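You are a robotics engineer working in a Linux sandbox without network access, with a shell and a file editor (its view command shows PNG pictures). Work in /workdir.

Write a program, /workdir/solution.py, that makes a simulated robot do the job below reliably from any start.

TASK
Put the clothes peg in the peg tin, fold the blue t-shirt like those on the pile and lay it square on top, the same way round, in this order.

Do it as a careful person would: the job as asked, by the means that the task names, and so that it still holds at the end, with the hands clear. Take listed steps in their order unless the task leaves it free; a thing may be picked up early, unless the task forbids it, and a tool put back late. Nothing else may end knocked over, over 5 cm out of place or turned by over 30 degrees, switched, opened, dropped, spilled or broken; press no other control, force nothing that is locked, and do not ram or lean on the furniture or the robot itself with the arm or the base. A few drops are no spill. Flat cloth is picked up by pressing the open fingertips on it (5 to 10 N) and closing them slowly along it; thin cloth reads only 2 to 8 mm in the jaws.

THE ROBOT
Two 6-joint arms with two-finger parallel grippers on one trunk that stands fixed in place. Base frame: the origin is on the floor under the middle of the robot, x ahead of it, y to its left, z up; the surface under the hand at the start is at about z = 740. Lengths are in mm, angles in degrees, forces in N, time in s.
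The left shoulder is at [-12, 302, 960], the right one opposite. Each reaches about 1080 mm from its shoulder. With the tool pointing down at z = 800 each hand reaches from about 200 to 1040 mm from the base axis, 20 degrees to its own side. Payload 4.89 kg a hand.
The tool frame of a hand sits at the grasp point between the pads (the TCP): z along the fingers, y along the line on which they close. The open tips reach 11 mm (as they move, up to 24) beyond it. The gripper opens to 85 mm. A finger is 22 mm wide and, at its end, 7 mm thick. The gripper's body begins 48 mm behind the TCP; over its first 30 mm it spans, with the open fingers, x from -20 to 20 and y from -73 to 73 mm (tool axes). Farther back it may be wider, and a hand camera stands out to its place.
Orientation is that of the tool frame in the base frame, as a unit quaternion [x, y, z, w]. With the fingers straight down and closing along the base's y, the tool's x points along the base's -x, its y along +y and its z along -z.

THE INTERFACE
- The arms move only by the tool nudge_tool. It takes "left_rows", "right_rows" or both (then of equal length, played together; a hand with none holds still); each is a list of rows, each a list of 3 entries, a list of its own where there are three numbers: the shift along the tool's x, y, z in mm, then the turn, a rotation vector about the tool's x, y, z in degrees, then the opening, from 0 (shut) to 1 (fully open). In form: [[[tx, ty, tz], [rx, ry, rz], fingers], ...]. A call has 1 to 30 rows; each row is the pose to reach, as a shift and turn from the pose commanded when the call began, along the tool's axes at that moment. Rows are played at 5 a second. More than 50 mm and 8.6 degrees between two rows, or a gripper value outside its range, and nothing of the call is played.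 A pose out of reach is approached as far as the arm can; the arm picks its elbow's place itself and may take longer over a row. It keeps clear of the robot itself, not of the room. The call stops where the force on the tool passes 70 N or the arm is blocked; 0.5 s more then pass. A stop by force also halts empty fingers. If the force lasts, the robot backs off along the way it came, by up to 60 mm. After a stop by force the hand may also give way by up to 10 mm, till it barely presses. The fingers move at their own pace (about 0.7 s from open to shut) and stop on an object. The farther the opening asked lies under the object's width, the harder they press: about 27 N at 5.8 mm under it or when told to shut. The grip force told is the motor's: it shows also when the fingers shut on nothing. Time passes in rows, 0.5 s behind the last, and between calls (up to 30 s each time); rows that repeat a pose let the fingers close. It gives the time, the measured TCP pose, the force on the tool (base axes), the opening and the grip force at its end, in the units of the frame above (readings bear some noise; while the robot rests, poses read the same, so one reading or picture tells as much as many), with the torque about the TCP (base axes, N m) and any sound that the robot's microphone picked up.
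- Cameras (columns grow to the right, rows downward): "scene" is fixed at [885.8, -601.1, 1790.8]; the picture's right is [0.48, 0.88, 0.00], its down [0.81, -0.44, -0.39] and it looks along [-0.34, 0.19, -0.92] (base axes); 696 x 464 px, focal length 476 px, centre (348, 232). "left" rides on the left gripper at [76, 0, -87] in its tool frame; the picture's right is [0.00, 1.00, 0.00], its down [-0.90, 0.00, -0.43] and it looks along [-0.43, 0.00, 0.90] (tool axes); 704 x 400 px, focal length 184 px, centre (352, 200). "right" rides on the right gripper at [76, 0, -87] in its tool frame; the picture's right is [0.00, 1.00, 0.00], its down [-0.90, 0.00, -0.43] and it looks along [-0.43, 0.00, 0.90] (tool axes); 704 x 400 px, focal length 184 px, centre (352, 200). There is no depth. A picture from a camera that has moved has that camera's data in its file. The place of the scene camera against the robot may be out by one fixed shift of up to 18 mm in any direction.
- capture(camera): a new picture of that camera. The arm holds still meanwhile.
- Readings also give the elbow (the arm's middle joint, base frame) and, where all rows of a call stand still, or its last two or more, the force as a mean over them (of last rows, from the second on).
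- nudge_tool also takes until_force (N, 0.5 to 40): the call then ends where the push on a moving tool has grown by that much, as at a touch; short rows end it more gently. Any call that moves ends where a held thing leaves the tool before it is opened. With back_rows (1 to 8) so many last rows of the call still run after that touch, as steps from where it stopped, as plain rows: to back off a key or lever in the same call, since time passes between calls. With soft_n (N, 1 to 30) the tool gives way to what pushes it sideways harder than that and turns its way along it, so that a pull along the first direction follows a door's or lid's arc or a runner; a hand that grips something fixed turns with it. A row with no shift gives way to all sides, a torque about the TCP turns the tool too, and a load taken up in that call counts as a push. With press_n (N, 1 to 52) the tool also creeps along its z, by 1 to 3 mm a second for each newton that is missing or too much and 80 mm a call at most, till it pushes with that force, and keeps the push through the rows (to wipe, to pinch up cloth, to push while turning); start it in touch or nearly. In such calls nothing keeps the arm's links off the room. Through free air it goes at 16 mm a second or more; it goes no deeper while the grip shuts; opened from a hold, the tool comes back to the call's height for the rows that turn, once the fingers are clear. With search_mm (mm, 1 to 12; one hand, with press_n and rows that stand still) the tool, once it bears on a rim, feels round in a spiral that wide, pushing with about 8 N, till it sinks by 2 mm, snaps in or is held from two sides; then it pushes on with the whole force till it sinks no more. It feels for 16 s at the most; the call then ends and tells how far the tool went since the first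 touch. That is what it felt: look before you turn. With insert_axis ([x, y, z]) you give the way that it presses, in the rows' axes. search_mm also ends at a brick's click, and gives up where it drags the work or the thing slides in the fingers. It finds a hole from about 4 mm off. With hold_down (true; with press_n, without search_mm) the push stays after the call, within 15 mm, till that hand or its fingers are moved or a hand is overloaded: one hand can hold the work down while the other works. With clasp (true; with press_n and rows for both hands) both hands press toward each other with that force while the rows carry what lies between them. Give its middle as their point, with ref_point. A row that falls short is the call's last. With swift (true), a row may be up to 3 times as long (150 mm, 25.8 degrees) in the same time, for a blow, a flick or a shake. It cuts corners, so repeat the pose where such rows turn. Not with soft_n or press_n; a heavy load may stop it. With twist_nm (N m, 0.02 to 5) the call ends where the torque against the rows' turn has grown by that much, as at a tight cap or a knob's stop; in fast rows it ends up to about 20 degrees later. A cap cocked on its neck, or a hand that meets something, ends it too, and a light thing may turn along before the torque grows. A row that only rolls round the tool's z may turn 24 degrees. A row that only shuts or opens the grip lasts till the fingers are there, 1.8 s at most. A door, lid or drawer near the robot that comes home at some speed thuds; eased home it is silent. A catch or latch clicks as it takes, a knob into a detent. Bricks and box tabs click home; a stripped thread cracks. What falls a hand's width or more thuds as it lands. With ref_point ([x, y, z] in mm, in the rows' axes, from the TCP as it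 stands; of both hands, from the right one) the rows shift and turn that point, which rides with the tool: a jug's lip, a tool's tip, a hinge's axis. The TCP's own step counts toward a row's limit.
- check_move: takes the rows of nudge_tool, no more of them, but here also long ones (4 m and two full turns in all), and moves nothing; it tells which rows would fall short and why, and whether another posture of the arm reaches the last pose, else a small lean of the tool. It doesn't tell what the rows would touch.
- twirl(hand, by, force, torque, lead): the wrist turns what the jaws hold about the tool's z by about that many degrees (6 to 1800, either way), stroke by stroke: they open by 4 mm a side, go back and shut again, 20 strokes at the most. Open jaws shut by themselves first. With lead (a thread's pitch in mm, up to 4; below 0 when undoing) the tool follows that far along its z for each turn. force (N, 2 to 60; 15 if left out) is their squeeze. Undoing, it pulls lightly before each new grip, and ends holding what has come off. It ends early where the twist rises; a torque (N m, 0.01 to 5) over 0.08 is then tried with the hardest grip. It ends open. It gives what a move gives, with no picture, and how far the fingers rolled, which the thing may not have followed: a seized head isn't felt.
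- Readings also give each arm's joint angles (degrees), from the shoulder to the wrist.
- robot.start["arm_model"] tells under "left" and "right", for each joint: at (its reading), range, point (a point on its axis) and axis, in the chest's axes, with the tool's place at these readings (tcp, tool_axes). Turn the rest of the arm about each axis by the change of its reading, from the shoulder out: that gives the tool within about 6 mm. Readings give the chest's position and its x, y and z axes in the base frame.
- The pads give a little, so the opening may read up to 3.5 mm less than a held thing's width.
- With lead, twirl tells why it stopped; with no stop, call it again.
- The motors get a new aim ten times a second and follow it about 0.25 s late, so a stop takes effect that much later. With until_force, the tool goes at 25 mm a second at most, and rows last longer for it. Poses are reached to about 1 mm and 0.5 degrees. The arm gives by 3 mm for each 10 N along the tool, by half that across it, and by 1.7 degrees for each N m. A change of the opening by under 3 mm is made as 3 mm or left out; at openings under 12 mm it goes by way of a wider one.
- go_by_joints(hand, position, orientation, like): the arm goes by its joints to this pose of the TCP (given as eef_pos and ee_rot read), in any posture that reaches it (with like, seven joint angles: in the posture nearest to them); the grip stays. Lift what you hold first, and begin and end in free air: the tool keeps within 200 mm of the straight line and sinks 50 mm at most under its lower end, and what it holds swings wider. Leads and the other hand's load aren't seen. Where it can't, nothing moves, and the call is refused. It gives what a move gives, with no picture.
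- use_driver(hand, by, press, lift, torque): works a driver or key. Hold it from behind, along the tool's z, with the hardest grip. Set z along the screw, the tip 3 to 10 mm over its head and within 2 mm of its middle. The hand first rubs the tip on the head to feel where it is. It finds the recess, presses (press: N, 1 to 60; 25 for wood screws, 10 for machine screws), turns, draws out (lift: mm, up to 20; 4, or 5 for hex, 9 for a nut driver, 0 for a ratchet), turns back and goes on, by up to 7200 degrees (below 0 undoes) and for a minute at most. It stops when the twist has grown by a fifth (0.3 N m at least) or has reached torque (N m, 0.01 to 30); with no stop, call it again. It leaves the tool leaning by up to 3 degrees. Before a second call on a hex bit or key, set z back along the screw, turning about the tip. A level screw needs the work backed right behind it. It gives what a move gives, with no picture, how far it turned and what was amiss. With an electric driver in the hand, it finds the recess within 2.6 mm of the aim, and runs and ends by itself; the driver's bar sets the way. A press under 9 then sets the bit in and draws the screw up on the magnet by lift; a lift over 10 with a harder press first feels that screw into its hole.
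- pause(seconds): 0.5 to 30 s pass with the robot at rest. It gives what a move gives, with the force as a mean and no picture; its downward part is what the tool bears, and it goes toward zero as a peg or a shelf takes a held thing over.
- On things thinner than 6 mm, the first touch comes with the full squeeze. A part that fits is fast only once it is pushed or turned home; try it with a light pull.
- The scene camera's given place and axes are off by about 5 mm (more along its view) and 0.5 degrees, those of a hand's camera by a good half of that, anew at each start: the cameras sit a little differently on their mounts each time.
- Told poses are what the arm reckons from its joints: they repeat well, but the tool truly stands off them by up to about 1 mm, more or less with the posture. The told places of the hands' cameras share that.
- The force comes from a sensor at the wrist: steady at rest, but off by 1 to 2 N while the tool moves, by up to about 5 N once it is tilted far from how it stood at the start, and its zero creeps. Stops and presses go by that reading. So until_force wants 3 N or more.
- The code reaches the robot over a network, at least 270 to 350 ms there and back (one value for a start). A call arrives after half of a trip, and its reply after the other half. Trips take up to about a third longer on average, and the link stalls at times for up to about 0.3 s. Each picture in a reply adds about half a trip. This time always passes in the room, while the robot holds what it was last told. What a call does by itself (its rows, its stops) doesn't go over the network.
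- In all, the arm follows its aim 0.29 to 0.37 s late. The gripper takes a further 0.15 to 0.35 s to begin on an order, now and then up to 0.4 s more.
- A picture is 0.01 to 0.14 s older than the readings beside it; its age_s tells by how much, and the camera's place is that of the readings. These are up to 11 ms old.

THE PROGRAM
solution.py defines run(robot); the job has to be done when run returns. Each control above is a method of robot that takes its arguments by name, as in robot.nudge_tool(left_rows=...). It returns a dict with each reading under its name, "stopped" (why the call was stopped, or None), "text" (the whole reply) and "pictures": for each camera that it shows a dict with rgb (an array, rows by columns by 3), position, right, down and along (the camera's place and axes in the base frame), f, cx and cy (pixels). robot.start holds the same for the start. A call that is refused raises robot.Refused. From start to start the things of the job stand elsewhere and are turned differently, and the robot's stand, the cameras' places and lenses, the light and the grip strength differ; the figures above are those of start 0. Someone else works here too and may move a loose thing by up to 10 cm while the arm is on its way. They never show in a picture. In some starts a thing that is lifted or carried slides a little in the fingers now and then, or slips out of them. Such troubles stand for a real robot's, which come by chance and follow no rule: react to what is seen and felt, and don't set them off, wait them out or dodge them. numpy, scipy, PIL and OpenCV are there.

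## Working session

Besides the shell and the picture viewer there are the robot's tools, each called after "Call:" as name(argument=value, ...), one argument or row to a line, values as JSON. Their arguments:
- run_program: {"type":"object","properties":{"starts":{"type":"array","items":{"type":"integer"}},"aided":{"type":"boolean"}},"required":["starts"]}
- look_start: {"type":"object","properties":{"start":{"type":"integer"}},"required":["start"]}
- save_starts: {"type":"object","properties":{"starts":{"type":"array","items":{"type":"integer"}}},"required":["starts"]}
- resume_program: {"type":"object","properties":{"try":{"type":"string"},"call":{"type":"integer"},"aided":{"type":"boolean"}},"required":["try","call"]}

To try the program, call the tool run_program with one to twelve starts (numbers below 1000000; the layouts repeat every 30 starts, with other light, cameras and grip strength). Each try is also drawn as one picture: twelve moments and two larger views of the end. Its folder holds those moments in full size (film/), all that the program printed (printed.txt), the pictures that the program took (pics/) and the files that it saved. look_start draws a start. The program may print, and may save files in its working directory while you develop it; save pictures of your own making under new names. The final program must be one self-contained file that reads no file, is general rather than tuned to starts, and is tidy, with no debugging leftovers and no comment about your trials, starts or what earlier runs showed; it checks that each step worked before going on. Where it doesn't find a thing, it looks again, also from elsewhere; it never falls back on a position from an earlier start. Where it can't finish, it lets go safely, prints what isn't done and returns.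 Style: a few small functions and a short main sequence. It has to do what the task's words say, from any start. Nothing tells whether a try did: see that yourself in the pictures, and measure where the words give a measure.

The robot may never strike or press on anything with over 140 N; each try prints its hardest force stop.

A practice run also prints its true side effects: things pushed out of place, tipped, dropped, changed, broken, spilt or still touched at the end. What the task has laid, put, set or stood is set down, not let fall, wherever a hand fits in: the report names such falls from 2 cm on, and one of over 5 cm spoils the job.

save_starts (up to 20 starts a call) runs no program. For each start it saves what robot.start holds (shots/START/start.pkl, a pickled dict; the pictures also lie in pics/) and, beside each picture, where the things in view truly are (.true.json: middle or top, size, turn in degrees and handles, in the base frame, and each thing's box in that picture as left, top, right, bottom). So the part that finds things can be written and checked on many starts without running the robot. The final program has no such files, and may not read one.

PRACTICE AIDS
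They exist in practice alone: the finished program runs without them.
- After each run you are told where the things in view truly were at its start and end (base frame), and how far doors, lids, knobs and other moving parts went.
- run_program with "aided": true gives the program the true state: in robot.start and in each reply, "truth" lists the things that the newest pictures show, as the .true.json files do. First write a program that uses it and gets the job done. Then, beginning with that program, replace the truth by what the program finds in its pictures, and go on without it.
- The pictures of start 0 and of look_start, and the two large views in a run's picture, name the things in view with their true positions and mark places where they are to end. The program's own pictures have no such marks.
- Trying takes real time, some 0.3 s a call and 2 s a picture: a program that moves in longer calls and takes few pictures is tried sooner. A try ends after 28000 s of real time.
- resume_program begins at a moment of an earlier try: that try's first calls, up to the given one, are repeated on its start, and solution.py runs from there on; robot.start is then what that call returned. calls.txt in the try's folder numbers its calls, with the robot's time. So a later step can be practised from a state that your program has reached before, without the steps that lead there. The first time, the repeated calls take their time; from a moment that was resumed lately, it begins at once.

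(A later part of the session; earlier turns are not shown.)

```bash
cd /workdir && sed -n 1,450p solution.py
```

```text
"""Puts the clothes peg in its tin, then folds the blue t-shirt and lays it on the pile.

The shirt is spread out in the air, folded on the table and set down with both hands. The left
arm cannot reach the pile, so the pile is slid within its reach and then back to its place.

Lengths are in mm and angles in degrees, in the base frame. A pose is (x, y, z, yaw, lean x,
lean y): at yaw 0 the jaws close along y, and the lean tilts the fingers from straight down.
"""
from contextlib import suppress
from functools import partial
from itertools import product

import cv2
import numpy as np
from scipy.spatial.transform import Rotation

TABLE = 740.0
SIDEBOARD = np.array([(590, 58, 902), (750, 110, 1120)])  # top corners of it and of its things
HANDS = ("left", "right")
SIDE = {"left": 1, "right": -1}
SHOULDER = {"left": np.array([60.0, 420.0, 960.0]), "right": np.array([60.0, -420.0, 960.0])}
YAW_RANGE = {"left": (-150, 100), "right": (-110, 125)}
REACH = 800  # from shoulder to wrist
PARK = (420, 130, 1130, 0, 0, 0)
OVERVIEW = (620, -280, 1213, 0, 0, 0)
LAST_START = 2400  # after so many seconds the folding is not begun anew

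CELL = 2.0
GRID = np.stack(np.meshgrid(np.arange(300, 1000, CELL), np.arange(-1000, 80, CELL), indexing="ij"), -1)
FINGER_ROW = 228  # below this row a hand camera sees its own fingers

# Half of the flat shirt, as (across from its middle, down from its neck points).
NECK, SEAM, SLEEVE, HEM = (54, 0), (141, 55), (243, 135), (151, 428)
HALF_SHIRT = np.array([(0, 13), NECK, SEAM, SLEEVE, (190, 195), (150, 190), HEM])
FOLDED_WIDTH, FOLDED_LENGTH = 188, 228
PILE_HEIGHT, LAID_HEIGHT = 42, 70  # without and with the blue shirt
SHOULDER_WIDTH, HEM_WIDTH = 180, 166  # as folded on the table; the flaps spread a little on the way
CREASE = 204  # from the collar to the last fold; hanging the shirt from that fold adds the rest
TUCK = 6  # the extra lean of the hands that keeps the hanging shirt's flaps shut
DRIFT, DRIFT_TURN = 2, 1  # a shirt drawn over the pile comes to lie this far to the left
# The sails and hull printed on a folded shirt, as (to the left, toward the collar) from its middle.
RED_SAIL = [(-2, -8), (-2, -65), (-45, -65)]
BOAT = (RED_SAIL, [(4, 7), (51, -65), (3, -65)], [(52, -68), (-52, -68), (-38, -86), (38, -86)])


class Setback(Exception):
    """A step did not go as planned."""


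def require(condition, complaint):
    if not condition:
        raise Setback(complaint)


def length(vector):
    return float(np.linalg.norm(vector))


def unit(vector):
    return np.asarray(vector, float) / (length(vector) + 1e-9)


def heading(vector):
    return float(np.degrees(np.arctan2(vector[1], vector[0])))


def along(degrees):
    return np.array([np.cos(np.radians(degrees)), np.sin(np.radians(degrees))])


def left_of(vector):
    return np.array([-vector[1], vector[0]])


def wrap(degrees, period=360):
    return (degrees + period / 2) % period - period / 2


# ---------------------------------------------------------------------------------- seeing

def plan_view(picture, height):
    """The red, green and blue of a picture at the GRID's points on a level plane."""
    rays = np.dstack([GRID, np.full(GRID.shape[:2], height)]) - picture["position"]
    scale = picture["f"] / np.maximum(rays @ picture["along"], 1)
    columns = picture["cx"] - 0.5 + scale * (rays @ picture["right"])
    rows = picture["cy"] - 0.5 + scale * (rays @ picture["down"])
    rgb = np.asarray(picture["rgb"], np.float32)[:FINGER_ROW]
    plan = cv2.remap(rgb, columns.astype(np.float32), rows.astype(np.float32), cv2.INTER_LINEAR)
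    return cv2.GaussianBlur(plan, (0, 0), 1).transpose(2, 0, 1)


def blobs(mask, least=100):
    """The mask's connected patches of at least that area, largest first, their holes filled."""
    borders = cv2.findContours(mask.astype(np.uint8), cv2.RETR_EXTERNAL, cv2.CHAIN_APPROX_SIMPLE)[0]
    borders = [b for b in borders if cv2.contourArea(b) * CELL**2 >= least]
    return [cv2.fillPoly(np.zeros(mask.shape, np.uint8), [b], 1) > 0
            for b in sorted(borders, key=cv2.contourArea, reverse=True)]


def colours(picture, height):
    """Masks of the blue table, of what is navy and yellow on it, and of all that is red."""
    red, green, blue = plan_view(picture, height)
    bluish = (blue - red > 0.2 * (blue + 8)) & (blue > 22)
    require(bluish.sum() > 1000, "the table is not in view")
    table = cv2.fillConvexPoly(np.zeros(red.shape, np.uint8),
                               cv2.convexHull(cv2.findNonZero(blobs(bluish)[0].astype(np.uint8))), 1) > 0
    hue = (green - red) / np.maximum(blue - red, 1)
    navy = bluish & (hue < 0.62 * np.percentile(hue[bluish], 70))
    navy = cv2.morphologyEx(navy.astype(np.uint8), cv2.MORPH_OPEN, np.ones((3, 3))) > 0
    return {"table": table, "navy": navy & table,
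            "yellow": table & (green > 1.12 * blue + 4) & (red > 1.05 * blue) & (green > 0.66 * red),
            "red": (red > 1.25 * green + 4) & (red > 1.15 * blue) & (green < 1.5 * blue + 20)}


def long_axis(points):
    """The direction in which points spread most, with their length and width."""
    spreads, directions = np.linalg.eigh(np.cov(points.T))
    return directions[:, 1], *np.sqrt(12 * spreads[::-1])


def below_white(picture, height):
    """How far each colour of the plan view stays below the picture's brightest."""
    return np.percentile(picture["rgb"], 99.5, axis=(0, 1))[:, None, None] - plan_view(picture, height)


def find_sails(picture, height):
    """Red patches of a printed sail's size; glare leaves them only a pale pink."""
    no_red, no_green, no_blue = below_white(picture, height)
    pink = (no_red < 15) & (no_green > no_red + 10) & (abs(no_blue - no_green) < 25)
    red = colours(picture, height)["red"]
    return [GRID[b].mean(0) for b in blobs(red, 400) + blobs(red | pink, 400) if b.sum() * CELL**2 < 2500]


def match_print(ink, shapes, sail, angle):
    """How well printed shapes fit round the red sail at that heading, and their shirt's middle."""
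    axes = np.array([left_of(along(angle)), along(angle)])
    spots = sail + (np.dstack(np.meshgrid(np.arange(-55, 91), np.arange(-54, 76)))) @ axes
    cells = np.float32((spots - GRID[0, 0]) / CELL)
    stamp = np.zeros((110, 126), np.float32)
    for shape in shapes:
        cv2.fillConvexPoly(stamp, np.int32(shape) + (63, 92), 1)
    patch = cv2.remap(ink, cells[..., 1], cells[..., 0], cv2.INTER_LINEAR)
    _, fit, _, (column, row) = cv2.minMaxLoc(cv2.matchTemplate(patch, stamp, cv2.TM_CCOEFF_NORMED))
    return fit, angle, spots[row + 92, column + 63]


def find_pile(picture, height=TABLE + PILE_HEIGHT, up=None):
    """The pile's middle and the way to its collar, from the boat on its top shirt or, in glare, the sail."""
    red, _, blue = plan_view(picture, height)
    prints = ((np.minimum((red + 4) / (blue + 4), 1), BOAT, 0.62),
              (np.float32(below_white(picture, height)[1].clip(0, 60)), [RED_SAIL], 0.7))
    well_in_view = cv2.erode(np.uint8(red + blue > 0), np.ones((35, 35)), borderValue=0)
    sails = [s for s in find_sails(picture, height) if well_in_view[tuple(np.int32((s - GRID[0, 0]) / CELL))]]
    angles = np.arange(0, 360, 6) if up is None else heading(up) + np.arange(-36, 37, 6)
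    for (ink, shapes, least), sail in product(prints, sorted(sails, key=lambda s: s[1])):
        rough = max(match_print(ink, shapes, sail, angle)[:2] for angle in angles)[1]
        fit, angle, middle = max(match_print(ink, shapes, sail, rough + turn) for turn in np.arange(-4, 4.1, 0.5))
        if fit > least:
            return middle, along(angle)
    return None


def find_pegs(picture, height=TABLE + 14):
    """Yellow things of a peg's size as (middle, heading), those least like a shirt's print first."""
    masks = colours(picture, height)
    sails = find_sails(picture, height)
    shirt = np.any(blobs(masks["navy"], 8000) + [np.zeros_like(masks["navy"])], axis=0)
    to_shirt = cv2.distanceTransform(np.uint8(~shirt), cv2.DIST_L2, 3)
    pegs = []
    yellow = cv2.morphologyEx(masks["yellow"].astype(np.uint8), cv2.MORPH_CLOSE, np.ones((5, 5)))
    for blob in sorted(blobs(yellow, 300), key=lambda b: -to_shirt[b].min()):
        points = GRID[blob]
        axis, size, width = long_axis(points)
        ends = np.percentile(points @ axis, (1, 99))
        middle = points.mean(0) + axis * (ends.mean() - points.mean(0) @ axis)
        printed = shirt[blob].mean() > 0.5 or any(length(middle - sail) < 65 for sail in sails)
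        if 45 < size < 90 and width < 36 and not printed:
            pegs.append((middle, heading(axis)))
    return pegs


def find_tin(picture):
    """The middle of the round red tin's rim, or None."""
    masks = colours(picture, TABLE + 50)
    for blob in blobs(masks["red"] & masks["table"], 4000):
        middle, radius = cv2.minEnclosingCircle(GRID[blob].astype(np.float32))
        if 40 < radius < 90:
            return np.array(middle)
    return None


def sees_peg_in(picture, tin):
    """Whether something yellow lies on the red bottom of the tin."""
    _, green, blue = plan_view(picture, TABLE + 14)
    return ((green > 1.4 * blue + 4) & (np.linalg.norm(GRID - tin, axis=2) < 42)).sum() * CELL**2 > 400


def find_shirt(picture, height=TABLE + 4):
    """The mask of the navy shirt, or None."""
    return next(iter(blobs(colours(picture, height)["navy"], 8000)), None)


def corner(points, direction, near=None, within=60):
    """The point that lies farthest in a direction, of those near a place if one is given."""
    if near is not None:
        points = points[np.linalg.norm(points - near, axis=1) < within]
    require(len(points), "the shirt's outline is not where it should be")
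    return points[np.argmax(points @ direction)]


def inside_corner(points, tip, depth=18):
    """Where to pinch a corner of the cloth, and the heading of the ridge to raise there."""
    inward = unit(points[np.linalg.norm(points - tip, axis=1) < 45].mean(0) - tip)
    return tip + depth * inward, heading(inward)


def edge_point(points, start, direction):
    """Where a line from `start` leaves the cloth."""
    on_line = points[abs((points - start) @ left_of(direction)) < 4]
    return start + direction * ((corner(on_line, direction) - start) @ direction)


def outline(mask, down):
    """A folded shirt's axis from collar to hem, its collar end, length and side edges."""
    require(mask is not None, "the shirt is not to be seen")
    points = GRID[cv2.morphologyEx(np.uint8(mask), cv2.MORPH_CLOSE, np.ones((25, 1))) > 0]
    for _ in range(2):
        depth, offset = points @ down, points @ left_of(down)
        rows = np.arange(depth.min() + 50, depth.max() - 42, 6)
        require(len(rows) > 8, "the shirt is bunched up")
        edges = np.array([np.percentile(offset[abs(depth - row) < 3], (0, 100)) for row in rows])
        slope, middle = np.polyfit(rows - depth.min(), edges.mean(1), 1)
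        top, down = depth.min() * down + middle * left_of(down), unit(down + slope * left_of(down))
    return down, top, np.ptp(depth), edges - edges.mean()


class Shirt:
    """The shirt's pattern fitted to its outline.

    Cloth turned over at the near edge is left out, and pleats may shorten the pattern.
    """

    def __init__(self, mask):
        self.points = GRID[mask]
        spread = self.points - self.points.mean(0)
        self.outward = min((along(a) for a in range(145, 216)), key=lambda n: (spread @ n).max())
        self.near_edge = np.percentile(self.points @ self.outward, 99.5)
        weights = np.where(mask, 1, np.where(GRID @ self.outward < self.near_edge - 10, -1, -0.1))
        weights = np.pad(weights[::2, ::2], 120, constant_values=-0.1).astype(np.float32)
        pattern = np.vstack([HALF_SHIRT, HALF_SHIRT[::-1] * (-1, 1)])
        best = -np.inf
        for angle, stretch in product(range(0, 360, 3), (1, 0.92, 0.84)):
            down = along(angle)
            cells = (pattern - (0, 210)) @ np.array([left_of(down), stretch * down]) / (2 * CELL) + 70
            stamp = cv2.fillPoly(np.zeros((141, 141), np.float32), [np.int32(cells[:, ::-1].round())], 1)
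            _, score, _, place = cv2.minMaxLoc(cv2.matchTemplate(weights, stamp, cv2.TM_CCORR))
            if score > best:
                best, self.down, self.stretch = score, down, stretch
                self.origin = GRID[0, 0] + (np.array(place[::-1]) - 50) * 2 * CELL - 210 * stretch * down
        self.match = best / mask[::2, ::2].sum()
        self.openness = mask.sum() * CELL**2 / cv2.contourArea(np.float32(pattern))
        self.across = left_of(self.down) * (1 if left_of(self.down) @ self.outward < 0 else -1)

    def place(self, spot, side=1):
        return self.origin + side * spot[0] * self.across + spot[1] * self.stretch * self.down

    def hem(self, side=1):
        return corner(self.points, side * self.across + self.down, self.place(HEM, side), 80)

    def sleeve(self, side=1):
        return corner(self.points, side * self.across - 0.35 * self.down, self.place(SLEEVE, side), 130)

    def seam(self, side=1):
        return edge_point(self.points, self.place((SEAM[0] - 8, SEAM[1]), side), -self.down)

    def neck(self, side=1):
        found = corner(self.points, 0.15 * side * self.across - self.down, self.place(NECK, side), 45)
        require((found - self.origin) @ self.down < 24, "the collar is turned over")
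        return found


# ---------------------------------------------------------------------------------- moving

def rotation(pose):
    lean = Rotation.from_rotvec([pose[5], -pose[4], 0], degrees=True)
    return lean * Rotation.from_euler("z", pose[3], degrees=True) * Rotation.from_quat([0, 1, 0, 0])


def arm_shape(hand, pose):
    """Balls (x, y, z, radius) that cover an arm, and its stretch from shoulder to wrist."""
    camera_side, closing, axis = rotation(pose).as_matrix().T
    tcp = np.asarray(pose[:3], float)
    wrist3 = tcp - 242 * axis
    out = (wrist3 - SHOULDER[hand])[:2]
    ahead = along(heading(out) + SIDE[hand] * np.degrees(np.arcsin(min(1, 127 / length(out)))))
    across = np.append(left_of(ahead), 0)
    wrist2 = wrist3 - 100 * unit(np.cross(axis, across))
    wrist1 = wrist2 + 127 * SIDE[hand] * across
    stretch = length(wrist1 - SHOULDER[hand])
    rise = np.arcsin((wrist1 - SHOULDER[hand])[2] / stretch)
    rise += np.arccos(min(1, (stretch**2 + 425**2 - 392**2) / (2 * 425 * stretch)))
    elbow = SHOULDER[hand] + 425 * np.append(np.cos(rise) * ahead, np.sin(rise))
    chain = [(*tcp, 22), (*(tcp - 70 * axis), 38), (*(tcp - 140 * axis), 45),
             (*(tcp - 262 * axis), 55), (*wrist2, 60), (*wrist1, 55), (*elbow, 60)]
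    links = [np.linspace(a, b, 5) for a, b in zip(chain, chain[1:])]
    knuckles = [(*(tcp + side * 45 * closing - 62 * axis), 24) for side in (-1, 1)]
    return np.vstack(links + knuckles + [(*(tcp + 76 * camera_side - 92 * axis), 32)]), stretch


def gap_between(balls, others):
    apart = np.linalg.norm(balls[:, None, :3] - others[None, :, :3], axis=2)
    return (apart - balls[:, None, 3] - others[None, :, 3]).min()


def gap_to_sideboard(balls):
    outside = np.maximum((SIDEBOARD[:, None] - balls[:, :3]) * (1, 1, -1), 0)
    return (np.linalg.norm(outside, axis=2) - balls[:, 3]).min()


def reaching(hand, pose):
    """The pose, leaning away from its shoulder as far as the arm needs to get there."""
    pose = np.array(pose, float)
    while arm_shape(hand, pose)[1] > REACH - 15 and length(pose[4:]) < 55:
        pose[4:] += 2 * unit(pose[:2] - SHOULDER[hand][:2])
    return pose


def raised(pose, by):
    return np.asarray(pose, float) + [0, 0, by, 0, 0, 0]


class Arms:
    """Both arms, moved by poses in the base frame."""

    def __init__(self, robot):
        self.robot = robot
        self.state = robot.start
        self.opening = {hand: 1 for hand in HANDS}

    def pose(self, hand):
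        turn = Rotation.from_quat(self.state[hand + "_ee_rot"])
        axis = turn.apply([0, 0, 1])
        lean = unit(axis[:2]) * np.degrees(np.arccos(np.clip(-axis[2], -1, 1)))
        upright = Rotation.from_rotvec([lean[1], -lean[0], 0], degrees=True).inv() * turn
        return np.array([*self.state[hand + "_eef_pos"], heading(upright.apply([-1, 0, 0])), *lean])

    def line(self):
        """The level line from the right hand to the left."""
        return self.pose("left")[:2] - self.pose("right")[:2]

    def middle(self):
        return (self.pose("left")[:3] + self.pose("right")[:3]) / 2

    def holds(self, hand, least=1.5):
        return self.opening[hand] == 0 and self.state[hand + "_finger_gap"] > least

    def look(self, hand="right"):
        return self.robot.capture(camera=hand)["pictures"][hand]

    def play(self, paths, **options):
        """Plays equally long lists of (pose, opening); a stop that was not asked for is a setback."""
        for first in range(0, max(map(len, paths.values())), 30):
            rows = {}
            for hand, path in paths.items():
                now = self.pose(hand)
                back = rotation(now).inv()
                rows[hand + "_rows"] = [[back.apply(pose[:3] - now[:3]).tolist(),
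                                         (back * rotation(pose)).as_rotvec(degrees=True).tolist(),
                                         float(opening)] for pose, opening in path[first:first + 30]]
            self.state = self.robot.nudge_tool(**rows, **options)
            self.opening.update({hand: rows[hand + "_rows"][-1][2] for hand in paths})
            if "as much as was asked" in (self.state["stopped"] or ""):
                return
            require(not self.state["stopped"], self.state["stopped"])
            for hand, path in paths.items():
                short = length((self.pose(hand) - path[:first + 30][-1][0])[:3])
                require(short < 15 or "press_n" in options, f"the {hand} hand fell short")

    def move(self, ways, step=45, opening=None, **options):
        """Moves hands together through equally long lists of poses, by `step` mm a row at most."""
        ways = {hand: np.vstack([self.pose(hand), way]) for hand, way in ways.items()}
        legs = np.diff(list(ways.values()), axis=1)
        counts = np.maximum(np.linalg.norm(legs[..., :3], axis=2) / step,
                            np.linalg.norm(legs[..., 3:], axis=2) / 7.5).max(0).astype(int) + 1
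        self.play({hand: [(pose, self.opening[hand] if opening is None else opening)
                          for a, b, count in zip(way, way[1:], counts)
                          for pose in np.linspace(a, b, count + 1)[1:]]
                   for hand, way in ways.items()}, **options)

    def jaws(self, hands, *openings, **options):
        self.play({hand: [(self.pose(hand), o) for o in openings] for hand in hands}, **options)


def pinch_choices(hand, spot, ridge, ground, turn):
    """Reachable (cost, pose, balls) for a pinch that raises a ridge along about that heading."""
    low, high = YAW_RANGE[hand]
    choices = []
    for off in (0, -20, 20, -45, 45, 90):
        for yaw in wrap(ridge + off, 180) + np.array([-180, 0, 180]):
            for lean in (0, -10, 10, -17, 17, -25, 25, -34, 34) if low <= yaw <= high else ():
                pose = np.array([*spot, ground + 26 + abs(lean) / 8, yaw, *(lean * along(yaw))])
                balls, stretch = arm_shape(hand, pose)
                if max(stretch, arm_shape(hand, raised(pose, 60))[1]) < REACH and gap_to_sideboard(balls) > 15:
                    overturn = max(0, low - yaw - turn, yaw + turn - high)
                    choices.append((3 * abs(off) + lean**2 / 25 + overturn + abs(yaw) / 20, pose, balls))
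    return choices


def plan_pinches(arms, spots, ridge=None, ground=TABLE, turn=0):
    """The best poses for pinching at {hand: spot}; two hands raise one ridge between them."""
    ridge = heading(spots["left"] - spots["right"]) if ridge is None else ridge
    choices = [pinch_choices(hand, spots[hand], ridge, ground, turn) if hand in spots
               else [(0, None, arm_shape(hand, arms.pose(hand))[0])] for hand in HANDS]
    pairs = sorted(((a, b) for a in choices[0] for b in choices[1]), key=lambda p: p[0][0] + p[1][0])
    pair = next((p for p in pairs if gap_between(p[0][2], p[1][2]) > 35), None)
    require(pair, "the cloth is out of reach")
    return {hand: choice[1] for hand, choice in zip(HANDS, pair) if hand in spots}


def pinch(arms, poses, opening):
    """Presses the open fingertips on the cloth at {hand: pose} and closes them along it."""
    arms.move({h: [reaching(h, raised(p, 170)), raised(p, 50), p] for h, p in poses.items()},
              step=np.array([45, 45, 20]), opening=opening)
    arms.jaws(poses, opening, opening / 2, 0, 0, press_n=7)
    for hand in poses:
        require(arms.holds(hand), f"the {hand} hand caught no cloth")


def tighten(arms):
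    """Grips again where a thick wad of cloth has left the jaws slack."""
    for _ in range(2):
        slack = [hand for hand in HANDS if arms.state[hand + "_gripper_force"] < 9]
        if slack:
            arms.jaws(slack, 0.14, 0, 0, press_n=7)


def let_go(arms, hands=HANDS, opening=0.4, wipe=(0, 0)):
    """Opens the jaws and draws the hands up; on their way they can wipe the held edge down flat."""
    arms.jaws(hands, opening)
    ends = {h: arms.pose(h) + [*wipe, 0, 0, 0, 0] for h in hands}
    arms.move({h: [reaching(h, raised(ends[h], by * (ends[h][2] < TABLE + 300))) for by in (0, 40, 170)]
               for h in hands}, step=np.array([12, 20, 45]))


def carry(arms, way, width, tuck=None, lean=(0, 0), **options):
    """Takes both hands, `width` apart, through (x, y, z, heading of their line) for their middle.

    The hands stand upright or, with `tuck`, lean toward each other by that much more than now.
    """
    ways = {}
```

```bash
cd /workdir && sed -n 450,880p solution.py
```

```text
    ways = {}
    for hand in HANDS:
        require(arms.holds(hand), f"the cloth slipped from the {hand} hand")
        ways[hand] = []
        inward = 0 if tuck is None else max(5, -SIDE[hand] * arms.pose(hand)[4:] @ unit(arms.line())) + tuck
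        for x, y, z, angle in way:
            yaw = np.clip(arms.pose(hand)[3] + wrap(angle - heading(arms.line())), *YAW_RANGE[hand])
            outward = SIDE[hand] * along(angle)
            ways[hand].append(reaching(hand, (*((x, y) + outward * width / 2), z, yaw, *(lean - inward * outward))))
    arms.move(ways, **options)


def overview(arms):
    arms.move({"left": [PARK], "right": [OVERVIEW]}, opening=1)
    return arms.look()


def look_down_on(arms, spot, height):
    """A picture from the right hand's camera, straight above a spot."""
    arms.move({"right": [(spot[0] + 76, spot[1], height, 0, 0, 0)]})
    return arms.look()


def search(arms, find, name):
    """What `find` sees from above the table or, failing that, from other places."""
    found = find(overview(arms))
    for spot in ((500, -600), (520, -820), (700, -750), (700, -150), (450, -150)):
        if found is None:
            found = find(look_down_on(arms, spot, 1150))
    require(found is not None, f"the {name} is not to be seen")
    return found


# ---------------------------------------------------------------------------------- the peg

def nearest(things, spot, name):
    require(things, f"the {name} is not where it was")
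    return min(things, key=lambda thing: length(thing[0] - spot))


def feel_down(arms, spot, yaw, height):
    """Lowers the right hand to a height over the table; says whether nothing was in its way."""
    arms.move({"right": [(*spot, TABLE + 95, yaw, 0, 0)]}, step=25)
    arms.move({"right": [(*spot, TABLE + height, yaw, 0, 0)]}, step=5, until_force=4)
    return arms.pose("right")[2] < TABLE + height + 12


def grasp_peg(arms, spot, angle):
    """Homes in on the peg until two looks agree, and grips it across its middle."""
    for _ in range(5):
        yaw = wrap(angle, 180)
        arms.move({"right": [(*spot, TABLE + 140, yaw, 0, 0)]}, opening=0.55)
        aim, (spot, angle) = spot, nearest(find_pegs(arms.look()), spot, "peg")
        if length(spot - aim) < 4 and abs(wrap(angle - yaw, 180)) < 8:
            require(feel_down(arms, spot, yaw, 27), "something is in the way to the peg")
            arms.jaws(["right"], 0)
            break
    require(arms.holds("right", 8), "the peg was missed")


def look_into_tin(arms, tin, height=250):
    """Homes in on the tin from above; gives its middle and whether the peg lies in it."""
    for _ in range(4):
        picture = look_down_on(arms, tin, TABLE + height)
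        found = find_tin(picture)
        if found is None:
            height += 80
        elif length(found - tin) < 20:
            return found, sees_peg_in(picture, found)
        else:
            tin = found
    raise Setback("the tin is not where it was")


def put_peg_in_tin(arms):
    tin, done = look_into_tin(arms, search(arms, find_tin, "tin"))
    if done:
        return True
    spot, angle = search(arms, lambda picture: next(iter(find_pegs(picture)), None), "peg")
    heap = find_shirt(arms.look())
    lane = max(spot[0], 700 if heap is None else GRID[heap][:, 0].max() + 90)
    grasp_peg(arms, spot, angle)
    held = arms.pose("right")
    way = [(lane, held[1], TABLE + 70, held[3], 0, 0), (lane, tin[1] + 190, TABLE + 70, 0, 0, 0)]
    way = way if held[1] > tin[1] + 190 else [raised(held, 70)]
    arms.move({"right": [raised(held, 40), *way, raised(way[-1], 60)]}, step=35)
    for _ in range(3):
        tin = look_into_tin(arms, tin, 150)[0]
        require(arms.holds("right", 8), "the peg slipped")
        if feel_down(arms, tin, 0, 30):
            let_go(arms, ["right"])
            return look_into_tin(arms, tin)[1]
        arms.move({"right": [raised(arms.pose("right"), 70)]})
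    raise Setback("the peg catches on the tin")


# ---------------------------------------------------------------------------------- spreading

def spread(arms, middle, angle, hang):
    """Lifts the shirt in both hands, pulls it taut and draws it down onto the table toward the robot."""
    x, y = middle
    top = TABLE + hang + 70
    start, width = arms.middle(), length(arms.line())
    turn = wrap(angle - heading(arms.line()))
    carry(arms, [(*start[:2], start[2] + 110, angle - turn),
                 ((start[0] + 620) / 2, (start[1] + y) / 2, top - 120, angle - turn / 2),
                 (620, y, top, angle)], width - 10)
    carry(arms, [(620, y, top, angle)], 570, step=8, until_force=3)
    far = min(x + hang + 50, 840)
    carry(arms, [(far, y, top, angle), (far - 10, y, top - 70, angle), (x + 70, y, TABLE + 65, angle),
                 (x, y, TABLE + 33, angle)], length(arms.line()) - 16, step=np.array([35, 30, 35, 25]))
    let_go(arms)


def loose_tip(shirt, side):
    """A tip to hang the shirt from: its far sleeve, a corner that hung free, or the tip of a heap."""
    with suppress(Setback):
        if shirt.match > 0.84 and shirt.openness > 0.55:
            return shirt.sleeve()
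    free = shirt.points[(shirt.points[:, 1] < -70) | (shirt.points[:, 0] < 500)]
    require(len(free), "the shirt is out of reach")
    if shirt.openness > 0.36:
        return corner(free, along(25 * side))
    return free[np.linalg.norm(free - shirt.points.mean(0), axis=1).argmax()]


def shake_out(arms, points, tip):
    """Hangs the shirt from a tip, draws it out to the left and spreads it between its two ends."""
    spot, ridge = inside_corner(points, tip)
    pinch(arms, plan_pinches(arms, {"right": spot}, ridge), 0.6)
    held = arms.pose("right")
    way = [(560, -440, 1300), (560, -500, 1270), (520, -70, 820), (516, -35, TABLE + 33)]
    arms.move({"right": [raised(held, 120)] + [reaching("right", (*p, held[3], 0, 0)) for p in way]})
    let_go(arms, ["right"])
    points = GRID[search(arms, find_shirt, "shirt")]
    ends = {hand: inside_corner(points, corner(points, along(SIDE[hand] * 90)))[0] for hand in HANDS}
    pinch(arms, plan_pinches(arms, ends), 0.6)
    tighten(arms)
    spread(arms, (430, -260), 90, hang=340)


def side_hold(arms, shirt):
    """Poses that take a hem corner and the shoulder or sleeve above it, and how to lay the shirt."""
    for side, (upper, slant) in product((1, -1), ((shirt.seam, 0), (shirt.sleeve, 16))):
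        with suppress(Setback):
            hem, top = (inside_corner(shirt.points, tip)[0] for tip in (shirt.hem(side), upper(side)))
            turn = wrap(90 + slant - heading(top - hem))
            require(220 < length(top - hem) < 430 and abs(turn) < 115, "that side does not lie free")
            if upper == shirt.seam:
                shirt.neck(side)
            poses = plan_pinches(arms, {"left": top, "right": hem}, turn=turn)
            return poses, (420, -278), 90 + slant
    return None


def lies_ready(shirt, picture):
    """Whether the shirt lies flat and front up, collar to the left, with its far side drawn out."""
    with suppress(Setback):
        front_up = any(length(sail - shirt.place((0, 165))) < 70 for sail in find_sails(picture, TABLE + 4))
        return (front_up and shirt.openness > 0.77 and shirt.match > 0.88 and shirt.down[1] < -0.85
                and (shirt.sleeve() - shirt.neck()) @ shirt.across > 152)
    return False


def spread_out(arms):
    """Shakes the shirt out, then turns it over by its sides until it lies ready to be folded."""
    turns_left = 0
    for side in (-1, 1) * 7:
        picture = search(arms, lambda picture: None if find_shirt(picture) is None else picture, "shirt")
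        shirt = Shirt(find_shirt(picture))
        if lies_ready(shirt, picture):
            return shirt
        hold = side_hold(arms, shirt) if turns_left and shirt.openness > 0.4 else None
        if hold:
            pinch(arms, hold[0], 0.55)
            spread(arms, *hold[1:], hang=390)
        else:
            shake_out(arms, shirt.points, loose_tip(shirt, side))
        turns_left = turns_left - 1 if hold else 3
    raise Setback("the shirt does not lie flat")


# ---------------------------------------------------------------------------------- folding

def fold_first_side(arms, shirt):
    """Lifts the shirt along a fold line and lays it front down: the flap falls onto its back."""
    hem = corner(shirt.points, shirt.down - shirt.across, shirt.hem(), HEM[0] - HEM_WIDTH / 2)
    shoulder = corner(shirt.points, shirt.across - 0.3 * shirt.down, shirt.neck(), SHOULDER_WIDTH / 2 - 40)
    inward = unit(hem - shoulder)
    pinch(arms, plan_pinches(arms, {"left": shoulder + 16 * inward, "right": hem - 14 * inward}), 0.5)
    spread(arms, (438, -258), 90, hang=330)


def mirrored(spot, start, end):
    normal = left_of(unit(end - start))
    return spot - 2 * normal * ((spot - start) @ normal)


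def turn_over(arms, ends, rise, lean=(0, 0)):
    """Carries both pinches in a low arc to {hand: (x, y, z)}, leaning the fingers on the way."""
    ways = {}
    for hand in HANDS:
        start = arms.pose(hand)
        end = np.array([*ends[hand], start[3], *(start[4:] + lean)])
        apex = rise * length(end[:2] - start[:2])
        ways[hand] = [reaching(hand, raised(start + part * (end - start), lift * apex))
                      for part, lift in ((0.1, 0.45), (0.4, 1), (0.9, 0.1), (1, 0))]
    arms.move(ways, step=22)


def fold_second_side(arms):
    """Folds the far side in so that the collar lies in the middle."""
    shirt = Shirt(search(arms, find_shirt, "shirt"))
    inward, down = -shirt.outward, left_of(shirt.outward)
    collar, hem, sleeve = (shirt.neck(1) + shirt.neck(-1)) / 2, shirt.hem(), shirt.sleeve()
    to_collar, to_hem = (shirt.near_edge + spot @ inward for spot in (collar, hem))
    require(shirt.match > 0.88 and shirt.openness > 0.73 and abs(to_collar - SHOULDER_WIDTH / 2) < 17
            and 212 < to_hem < 252 and (hem - collar) @ down > 412, "the first side is not folded straight")
    fold = (collar + inward * (0.75 * SHOULDER_WIDTH + 6 - to_collar / 2), hem + inward * (HEM_WIDTH + 6 - to_hem))
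    hem, sleeve = hem - 14 * (inward + down), inside_corner(shirt.points, sleeve, 17)[0]
    pinch(arms, plan_pinches(arms, {"left": sleeve, "right": hem}, heading(down)), 0.4)
    turn_over(arms, {"left": (*mirrored(sleeve, *fold), TABLE + 48),
                     "right": (*(mirrored(hem, *fold) + 6 * down), TABLE + 38)}, 0.25, 40 * inward)
    let_go(arms, opening=0.2, wipe=-32 * inward)


def end_spots(points, down, inset, margin):
    """Where to pinch a folded shirt's lower end, `margin` in from its far and its near corner."""
    end = points[points @ down > (points @ down).max() - 45]
    return [edge_point(points, corner(end, across) - margin * across, down) - inset * down
            for across in (left_of(down), -left_of(down))]


def fold_in_half(arms):
    """Lays the hem up onto the shoulders."""
    mask = find_shirt(overview(arms), TABLE + 9)
    down, top, size, edges = outline(mask, along(-90))
    widths = np.ptp(edges, axis=1)
    require(size > 405 and widths.max() < SHOULDER_WIDTH + 20 and widths[:15].min() > SHOULDER_WIDTH - 22,
            "the sides are not folded straight")
    spots = dict(zip(("right", "left"), end_spots(GRID[mask], down, 13, 21)))
    pinch(arms, plan_pinches(arms, spots), 0.45)
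    crease = top + CREASE * down
    turn_over(arms, {h: (*mirrored(spots[h], crease, crease + left_of(down)), TABLE + 48) for h in HANDS}, 0.36)
    let_go(arms, opening=0.25)


def see_packet(arms):
    """Checks the folded shirt; gives its points and the way to its last fold."""
    mask = find_shirt(overview(arms), TABLE + 16)
    down, _, size, edges = outline(mask, along(-90))
    require(abs(size - CREASE - 12) < 20 and np.ptp(edges) < SHOULDER_WIDTH + 28, "the last fold is not square")
    return GRID[mask], down


# ---------------------------------------------------------------------------------- the pile

class Pile:
    """The pile's middle and the way to its collars, followed by the print that shows on top."""

    def __init__(self, arms):
        self.arms, self.middle, self.up, self.home = arms, None, None, None
        self.uncover()

    def axes(self):
        return np.array([left_of(self.up), self.up])

    def uncover(self):
        self.height, self.print_off, self.print_turn = PILE_HEIGHT, np.zeros(2), 0

    def cover(self, middle, up):
        """Notes how the print of the shirt that now hides the pile lies on it."""
        self.height, self.print_off = LAID_HEIGHT, self.axes() @ (middle - self.middle)
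        self.print_turn = wrap(heading(up) - heading(self.up))

    def measure(self):
        find = partial(find_pile, height=TABLE + self.height, up=self.up)
        found = find(look_down_on(self.arms, self.middle - (40, 0), TABLE + 300)) or search(self.arms, find, "pile")
        self.up = along(heading(found[1]) - self.print_turn)
        self.middle = found[0] - self.print_off @ self.axes()

    def slide_to(self, end):
        """Pushes the pile sideways with both open fingertips against its lowest shirt."""
        start = self.middle
        push = left_of(self.up) * np.sign(left_of(self.up) @ (end - start))

        def behind(middle, back, z):
            return (*(middle - (FOLDED_WIDTH / 2 + 12 + back) * push), TABLE + z, heading(push), *(15 * push))

        self.arms.move({"right": [behind(start, 50, 220), behind(start, 50, 70), behind(start, 50, 21),
                                  behind(end, 0, 21), behind(end, 40, 23), behind(end, 40, 220)]},
                       step=np.array([45, 40, 15, 14, 15, 40]), opening=1)
        self.middle = end
        self.measure()

    def fetch(self, y):
        self.middle, self.up = search(self.arms, find_pile, "pile")
        self.measure()
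        self.home = self.middle if self.home is None else self.home
        self.slide_to(np.array([min(self.home[0], 500), y]))
        return abs(self.middle[1] - y) < 40

    def is_home(self):
        return self.home is None or length(self.middle - self.home) < 30

    def put_back(self):
        if abs(self.middle[1] - self.home[1]) > 20:
            self.slide_to(self.home + (6, 0))
        return self.is_home()


def lay_on_pile(arms, points, down, pile):
    """Hangs the folded shirt from its last fold and draws it over the pile, front up."""
    up = along(heading(pile.up) - DRIFT_TURN)
    angle = heading(up) + 90
    spots = dict(zip(HANDS, end_spots(points, down, 11, 22)))
    pinch(arms, plan_pinches(arms, spots, ground=TABLE + 5, turn=wrap(heading(up) - heading(down))), 0.58)
    start, width = arms.middle()[:2], length(arms.line()) + 1
    turn = wrap(angle - heading(arms.line()))
    top = TABLE + PILE_HEIGHT + 24
    edge = pile.middle - (DRIFT, FOLDED_LENGTH / 2) @ pile.axes()
    hung, beyond = start - 140 * down, edge + 250 * up
    carry(arms, [(*(start - 25 * down), TABLE + 90, angle - turn), (*hung, TABLE + 270, angle - turn),
                 (*((hung + beyond) / 2), top + 245, angle - turn / 2), (*beyond, top + 245, angle)],
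          width, tuck=TUCK, step=28)
    end = edge + 30 * up
    carry(arms, [(*beyond, top + 160, angle), (*(end + 38 * up), top + 44, angle), (*(end + 10 * up), top + 28, angle),
                 (*end, top + 24, angle)], width, tuck=0, lean=10 * up, step=np.array([20, 22, 12, 12]))
    carry(arms, [(*(end - 25 * up), top + rise, angle) for rise in (30, 70, 200)],
          width, tuck=0, lean=10 * up, step=np.array([6, 20, 45]), opening=0.36)


def check_neat(arms, pile, slack=0):
    """The shirt has to lie front up, square, its collar in the middle and flush with the pile."""
    arms.move({"left": [PARK]})
    picture = look_down_on(arms, pile.middle, TABLE + 380)
    mask, front = find_shirt(picture, TABLE + PILE_HEIGHT + 14), find_pile(picture, TABLE + LAID_HEIGHT, pile.up)
    require(mask is not None and front, "the shirt's front does not show")
    pile.cover(*front)
    spots = (GRID[mask] - pile.middle) @ pile.axes().T
    beyond = np.array([spots.max(0), -spots.min(0)]) - (FOLDED_WIDTH / 2, FOLDED_LENGTH / 2)
    down, top, _, edges = outline(mask, -pile.up)
    bumps = edges - np.vander(np.arange(len(edges)), 2) @ np.polyfit(np.arange(len(edges)), edges, 1)
    askew = wrap(heading(-down) - heading(pile.up))
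    aside, twist = (front[0] - top) @ left_of(down), pile.print_turn - askew
    require(max(abs(beyond).max(), abs(beyond.sum(0)).max()) < 20 + slack, "the shirt is not flush with the pile")
    require(abs(bumps).max() < 10 + slack and abs(askew) < 6 + slack, "the shirt does not lie square")
    require(abs(aside) < 30 + slack and abs(twist) < 5 + slack and pile.print_off[1] < 36 + slack,
            "the collar does not lie in the middle on top")


def clear_pile(arms, pile):
    """Takes the shirt off the pile and out of its way, and slides the pile back."""
    points = GRID[search(arms, partial(find_shirt, height=TABLE + PILE_HEIGHT), "shirt")]
    in_the_way = points[(points[:, 0] < pile.middle[0] + 120) & (points[:, 1] < pile.middle[1] + 170)]
    if len(in_the_way) < 500:
        pile.uncover()
        pile.measure()
        return pile.put_back()
    spot = edge_point(in_the_way, in_the_way.mean(0), -pile.up) + 16 * pile.up
    arms.move({"right": [(*spot, TABLE + 130, heading(pile.up) + 90, 0, 0)]}, opening=0.6)
    arms.move({"right": [raised(arms.pose("right"), -104)]}, step=10, until_force=3)
    held = arms.pose("right")
    pinch(arms, {"right": held}, 0.6)
    way = [(*(spot + 60 * pile.up), 950), (*(spot + 120 * pile.up), 1200), (600, -400, 1200),
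           (770, -280, 1180), (750, -280, TABLE + 70)]
    arms.move({"right": [reaching("right", (*p, held[3], 0, 0)) for p in way]}, step=30)
    let_go(arms, ["right"], 0.6)
    return False


def fold_onto_pile(arms, pile):
    if pile.home is not None and (pile.height == LAID_HEIGHT or not pile.is_home()):
        require(persist(arms, lambda: clear_pile(arms, pile), 5), "the pile is not back in its place")
    fold_first_side(arms, spread_out(arms))
    fold_second_side(arms)
    fold_in_half(arms)
    points, down = see_packet(arms)
    require(persist(arms, lambda: pile.fetch(points[:, 1].min() - 130), 2), "the pile did not come along")
    lay_on_pile(arms, points, down, pile)
    check_neat(arms, pile)
    require(persist(arms, pile.put_back, 3), "the pile is not back in its place")
    check_neat(arms, pile, slack=4)
    return True


# ---------------------------------------------------------------------------------- the job

def set_down(arms):
    """Lowers whatever is still held onto the middle of the table and frees both hands."""
    lifted = [h for h in HANDS if arms.holds(h) and arms.pose(h)[2] > TABLE + 110][-1:]
    let_go(arms, [h for h in HANDS if h not in lifted], 0.6)
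    for hand in lifted:
        if hand == "right":
            arms.move({"left": [PARK]})
        else:
            arms.move({"right": [(450, -650, 1130, 0, 0, 0)]})
        now = arms.pose(hand)
        arms.move({hand: [reaching(hand, (620, -220, now[2], now[3], 0, 0)),
                          (510, -150, TABLE + 45, now[3], 0, 0)]}, step=30)
        let_go(arms, [hand], 0.6)


def persist(arms, step, tries, deadline=np.inf):
    """Repeats a step until it has checked that it is done."""
    for _ in range(tries):
        try:
            if arms.state["t"] < deadline and step():
                return True
        except (Setback, arms.robot.Refused) as trouble:
            print("Setback:", trouble)
            try:
                set_down(arms)
            except (Setback, arms.robot.Refused):
                arms.jaws(HANDS, 1)
    return False


def run(robot):
    arms = Arms(robot)
    pile = Pile(arms)
    if not persist(arms, lambda: put_peg_in_tin(arms), 6):
        print("Not done: the peg is not in the tin, and the t-shirt is not folded.")
    elif persist(arms, lambda: fold_onto_pile(arms, pile), 8, LAST_START):
        print("Done.")
    else:
        if not pile.is_home():
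            persist(arms, pile.put_back, 2)
        print("Not done: the t-shirt does not lie neatly folded on the pile.")
```

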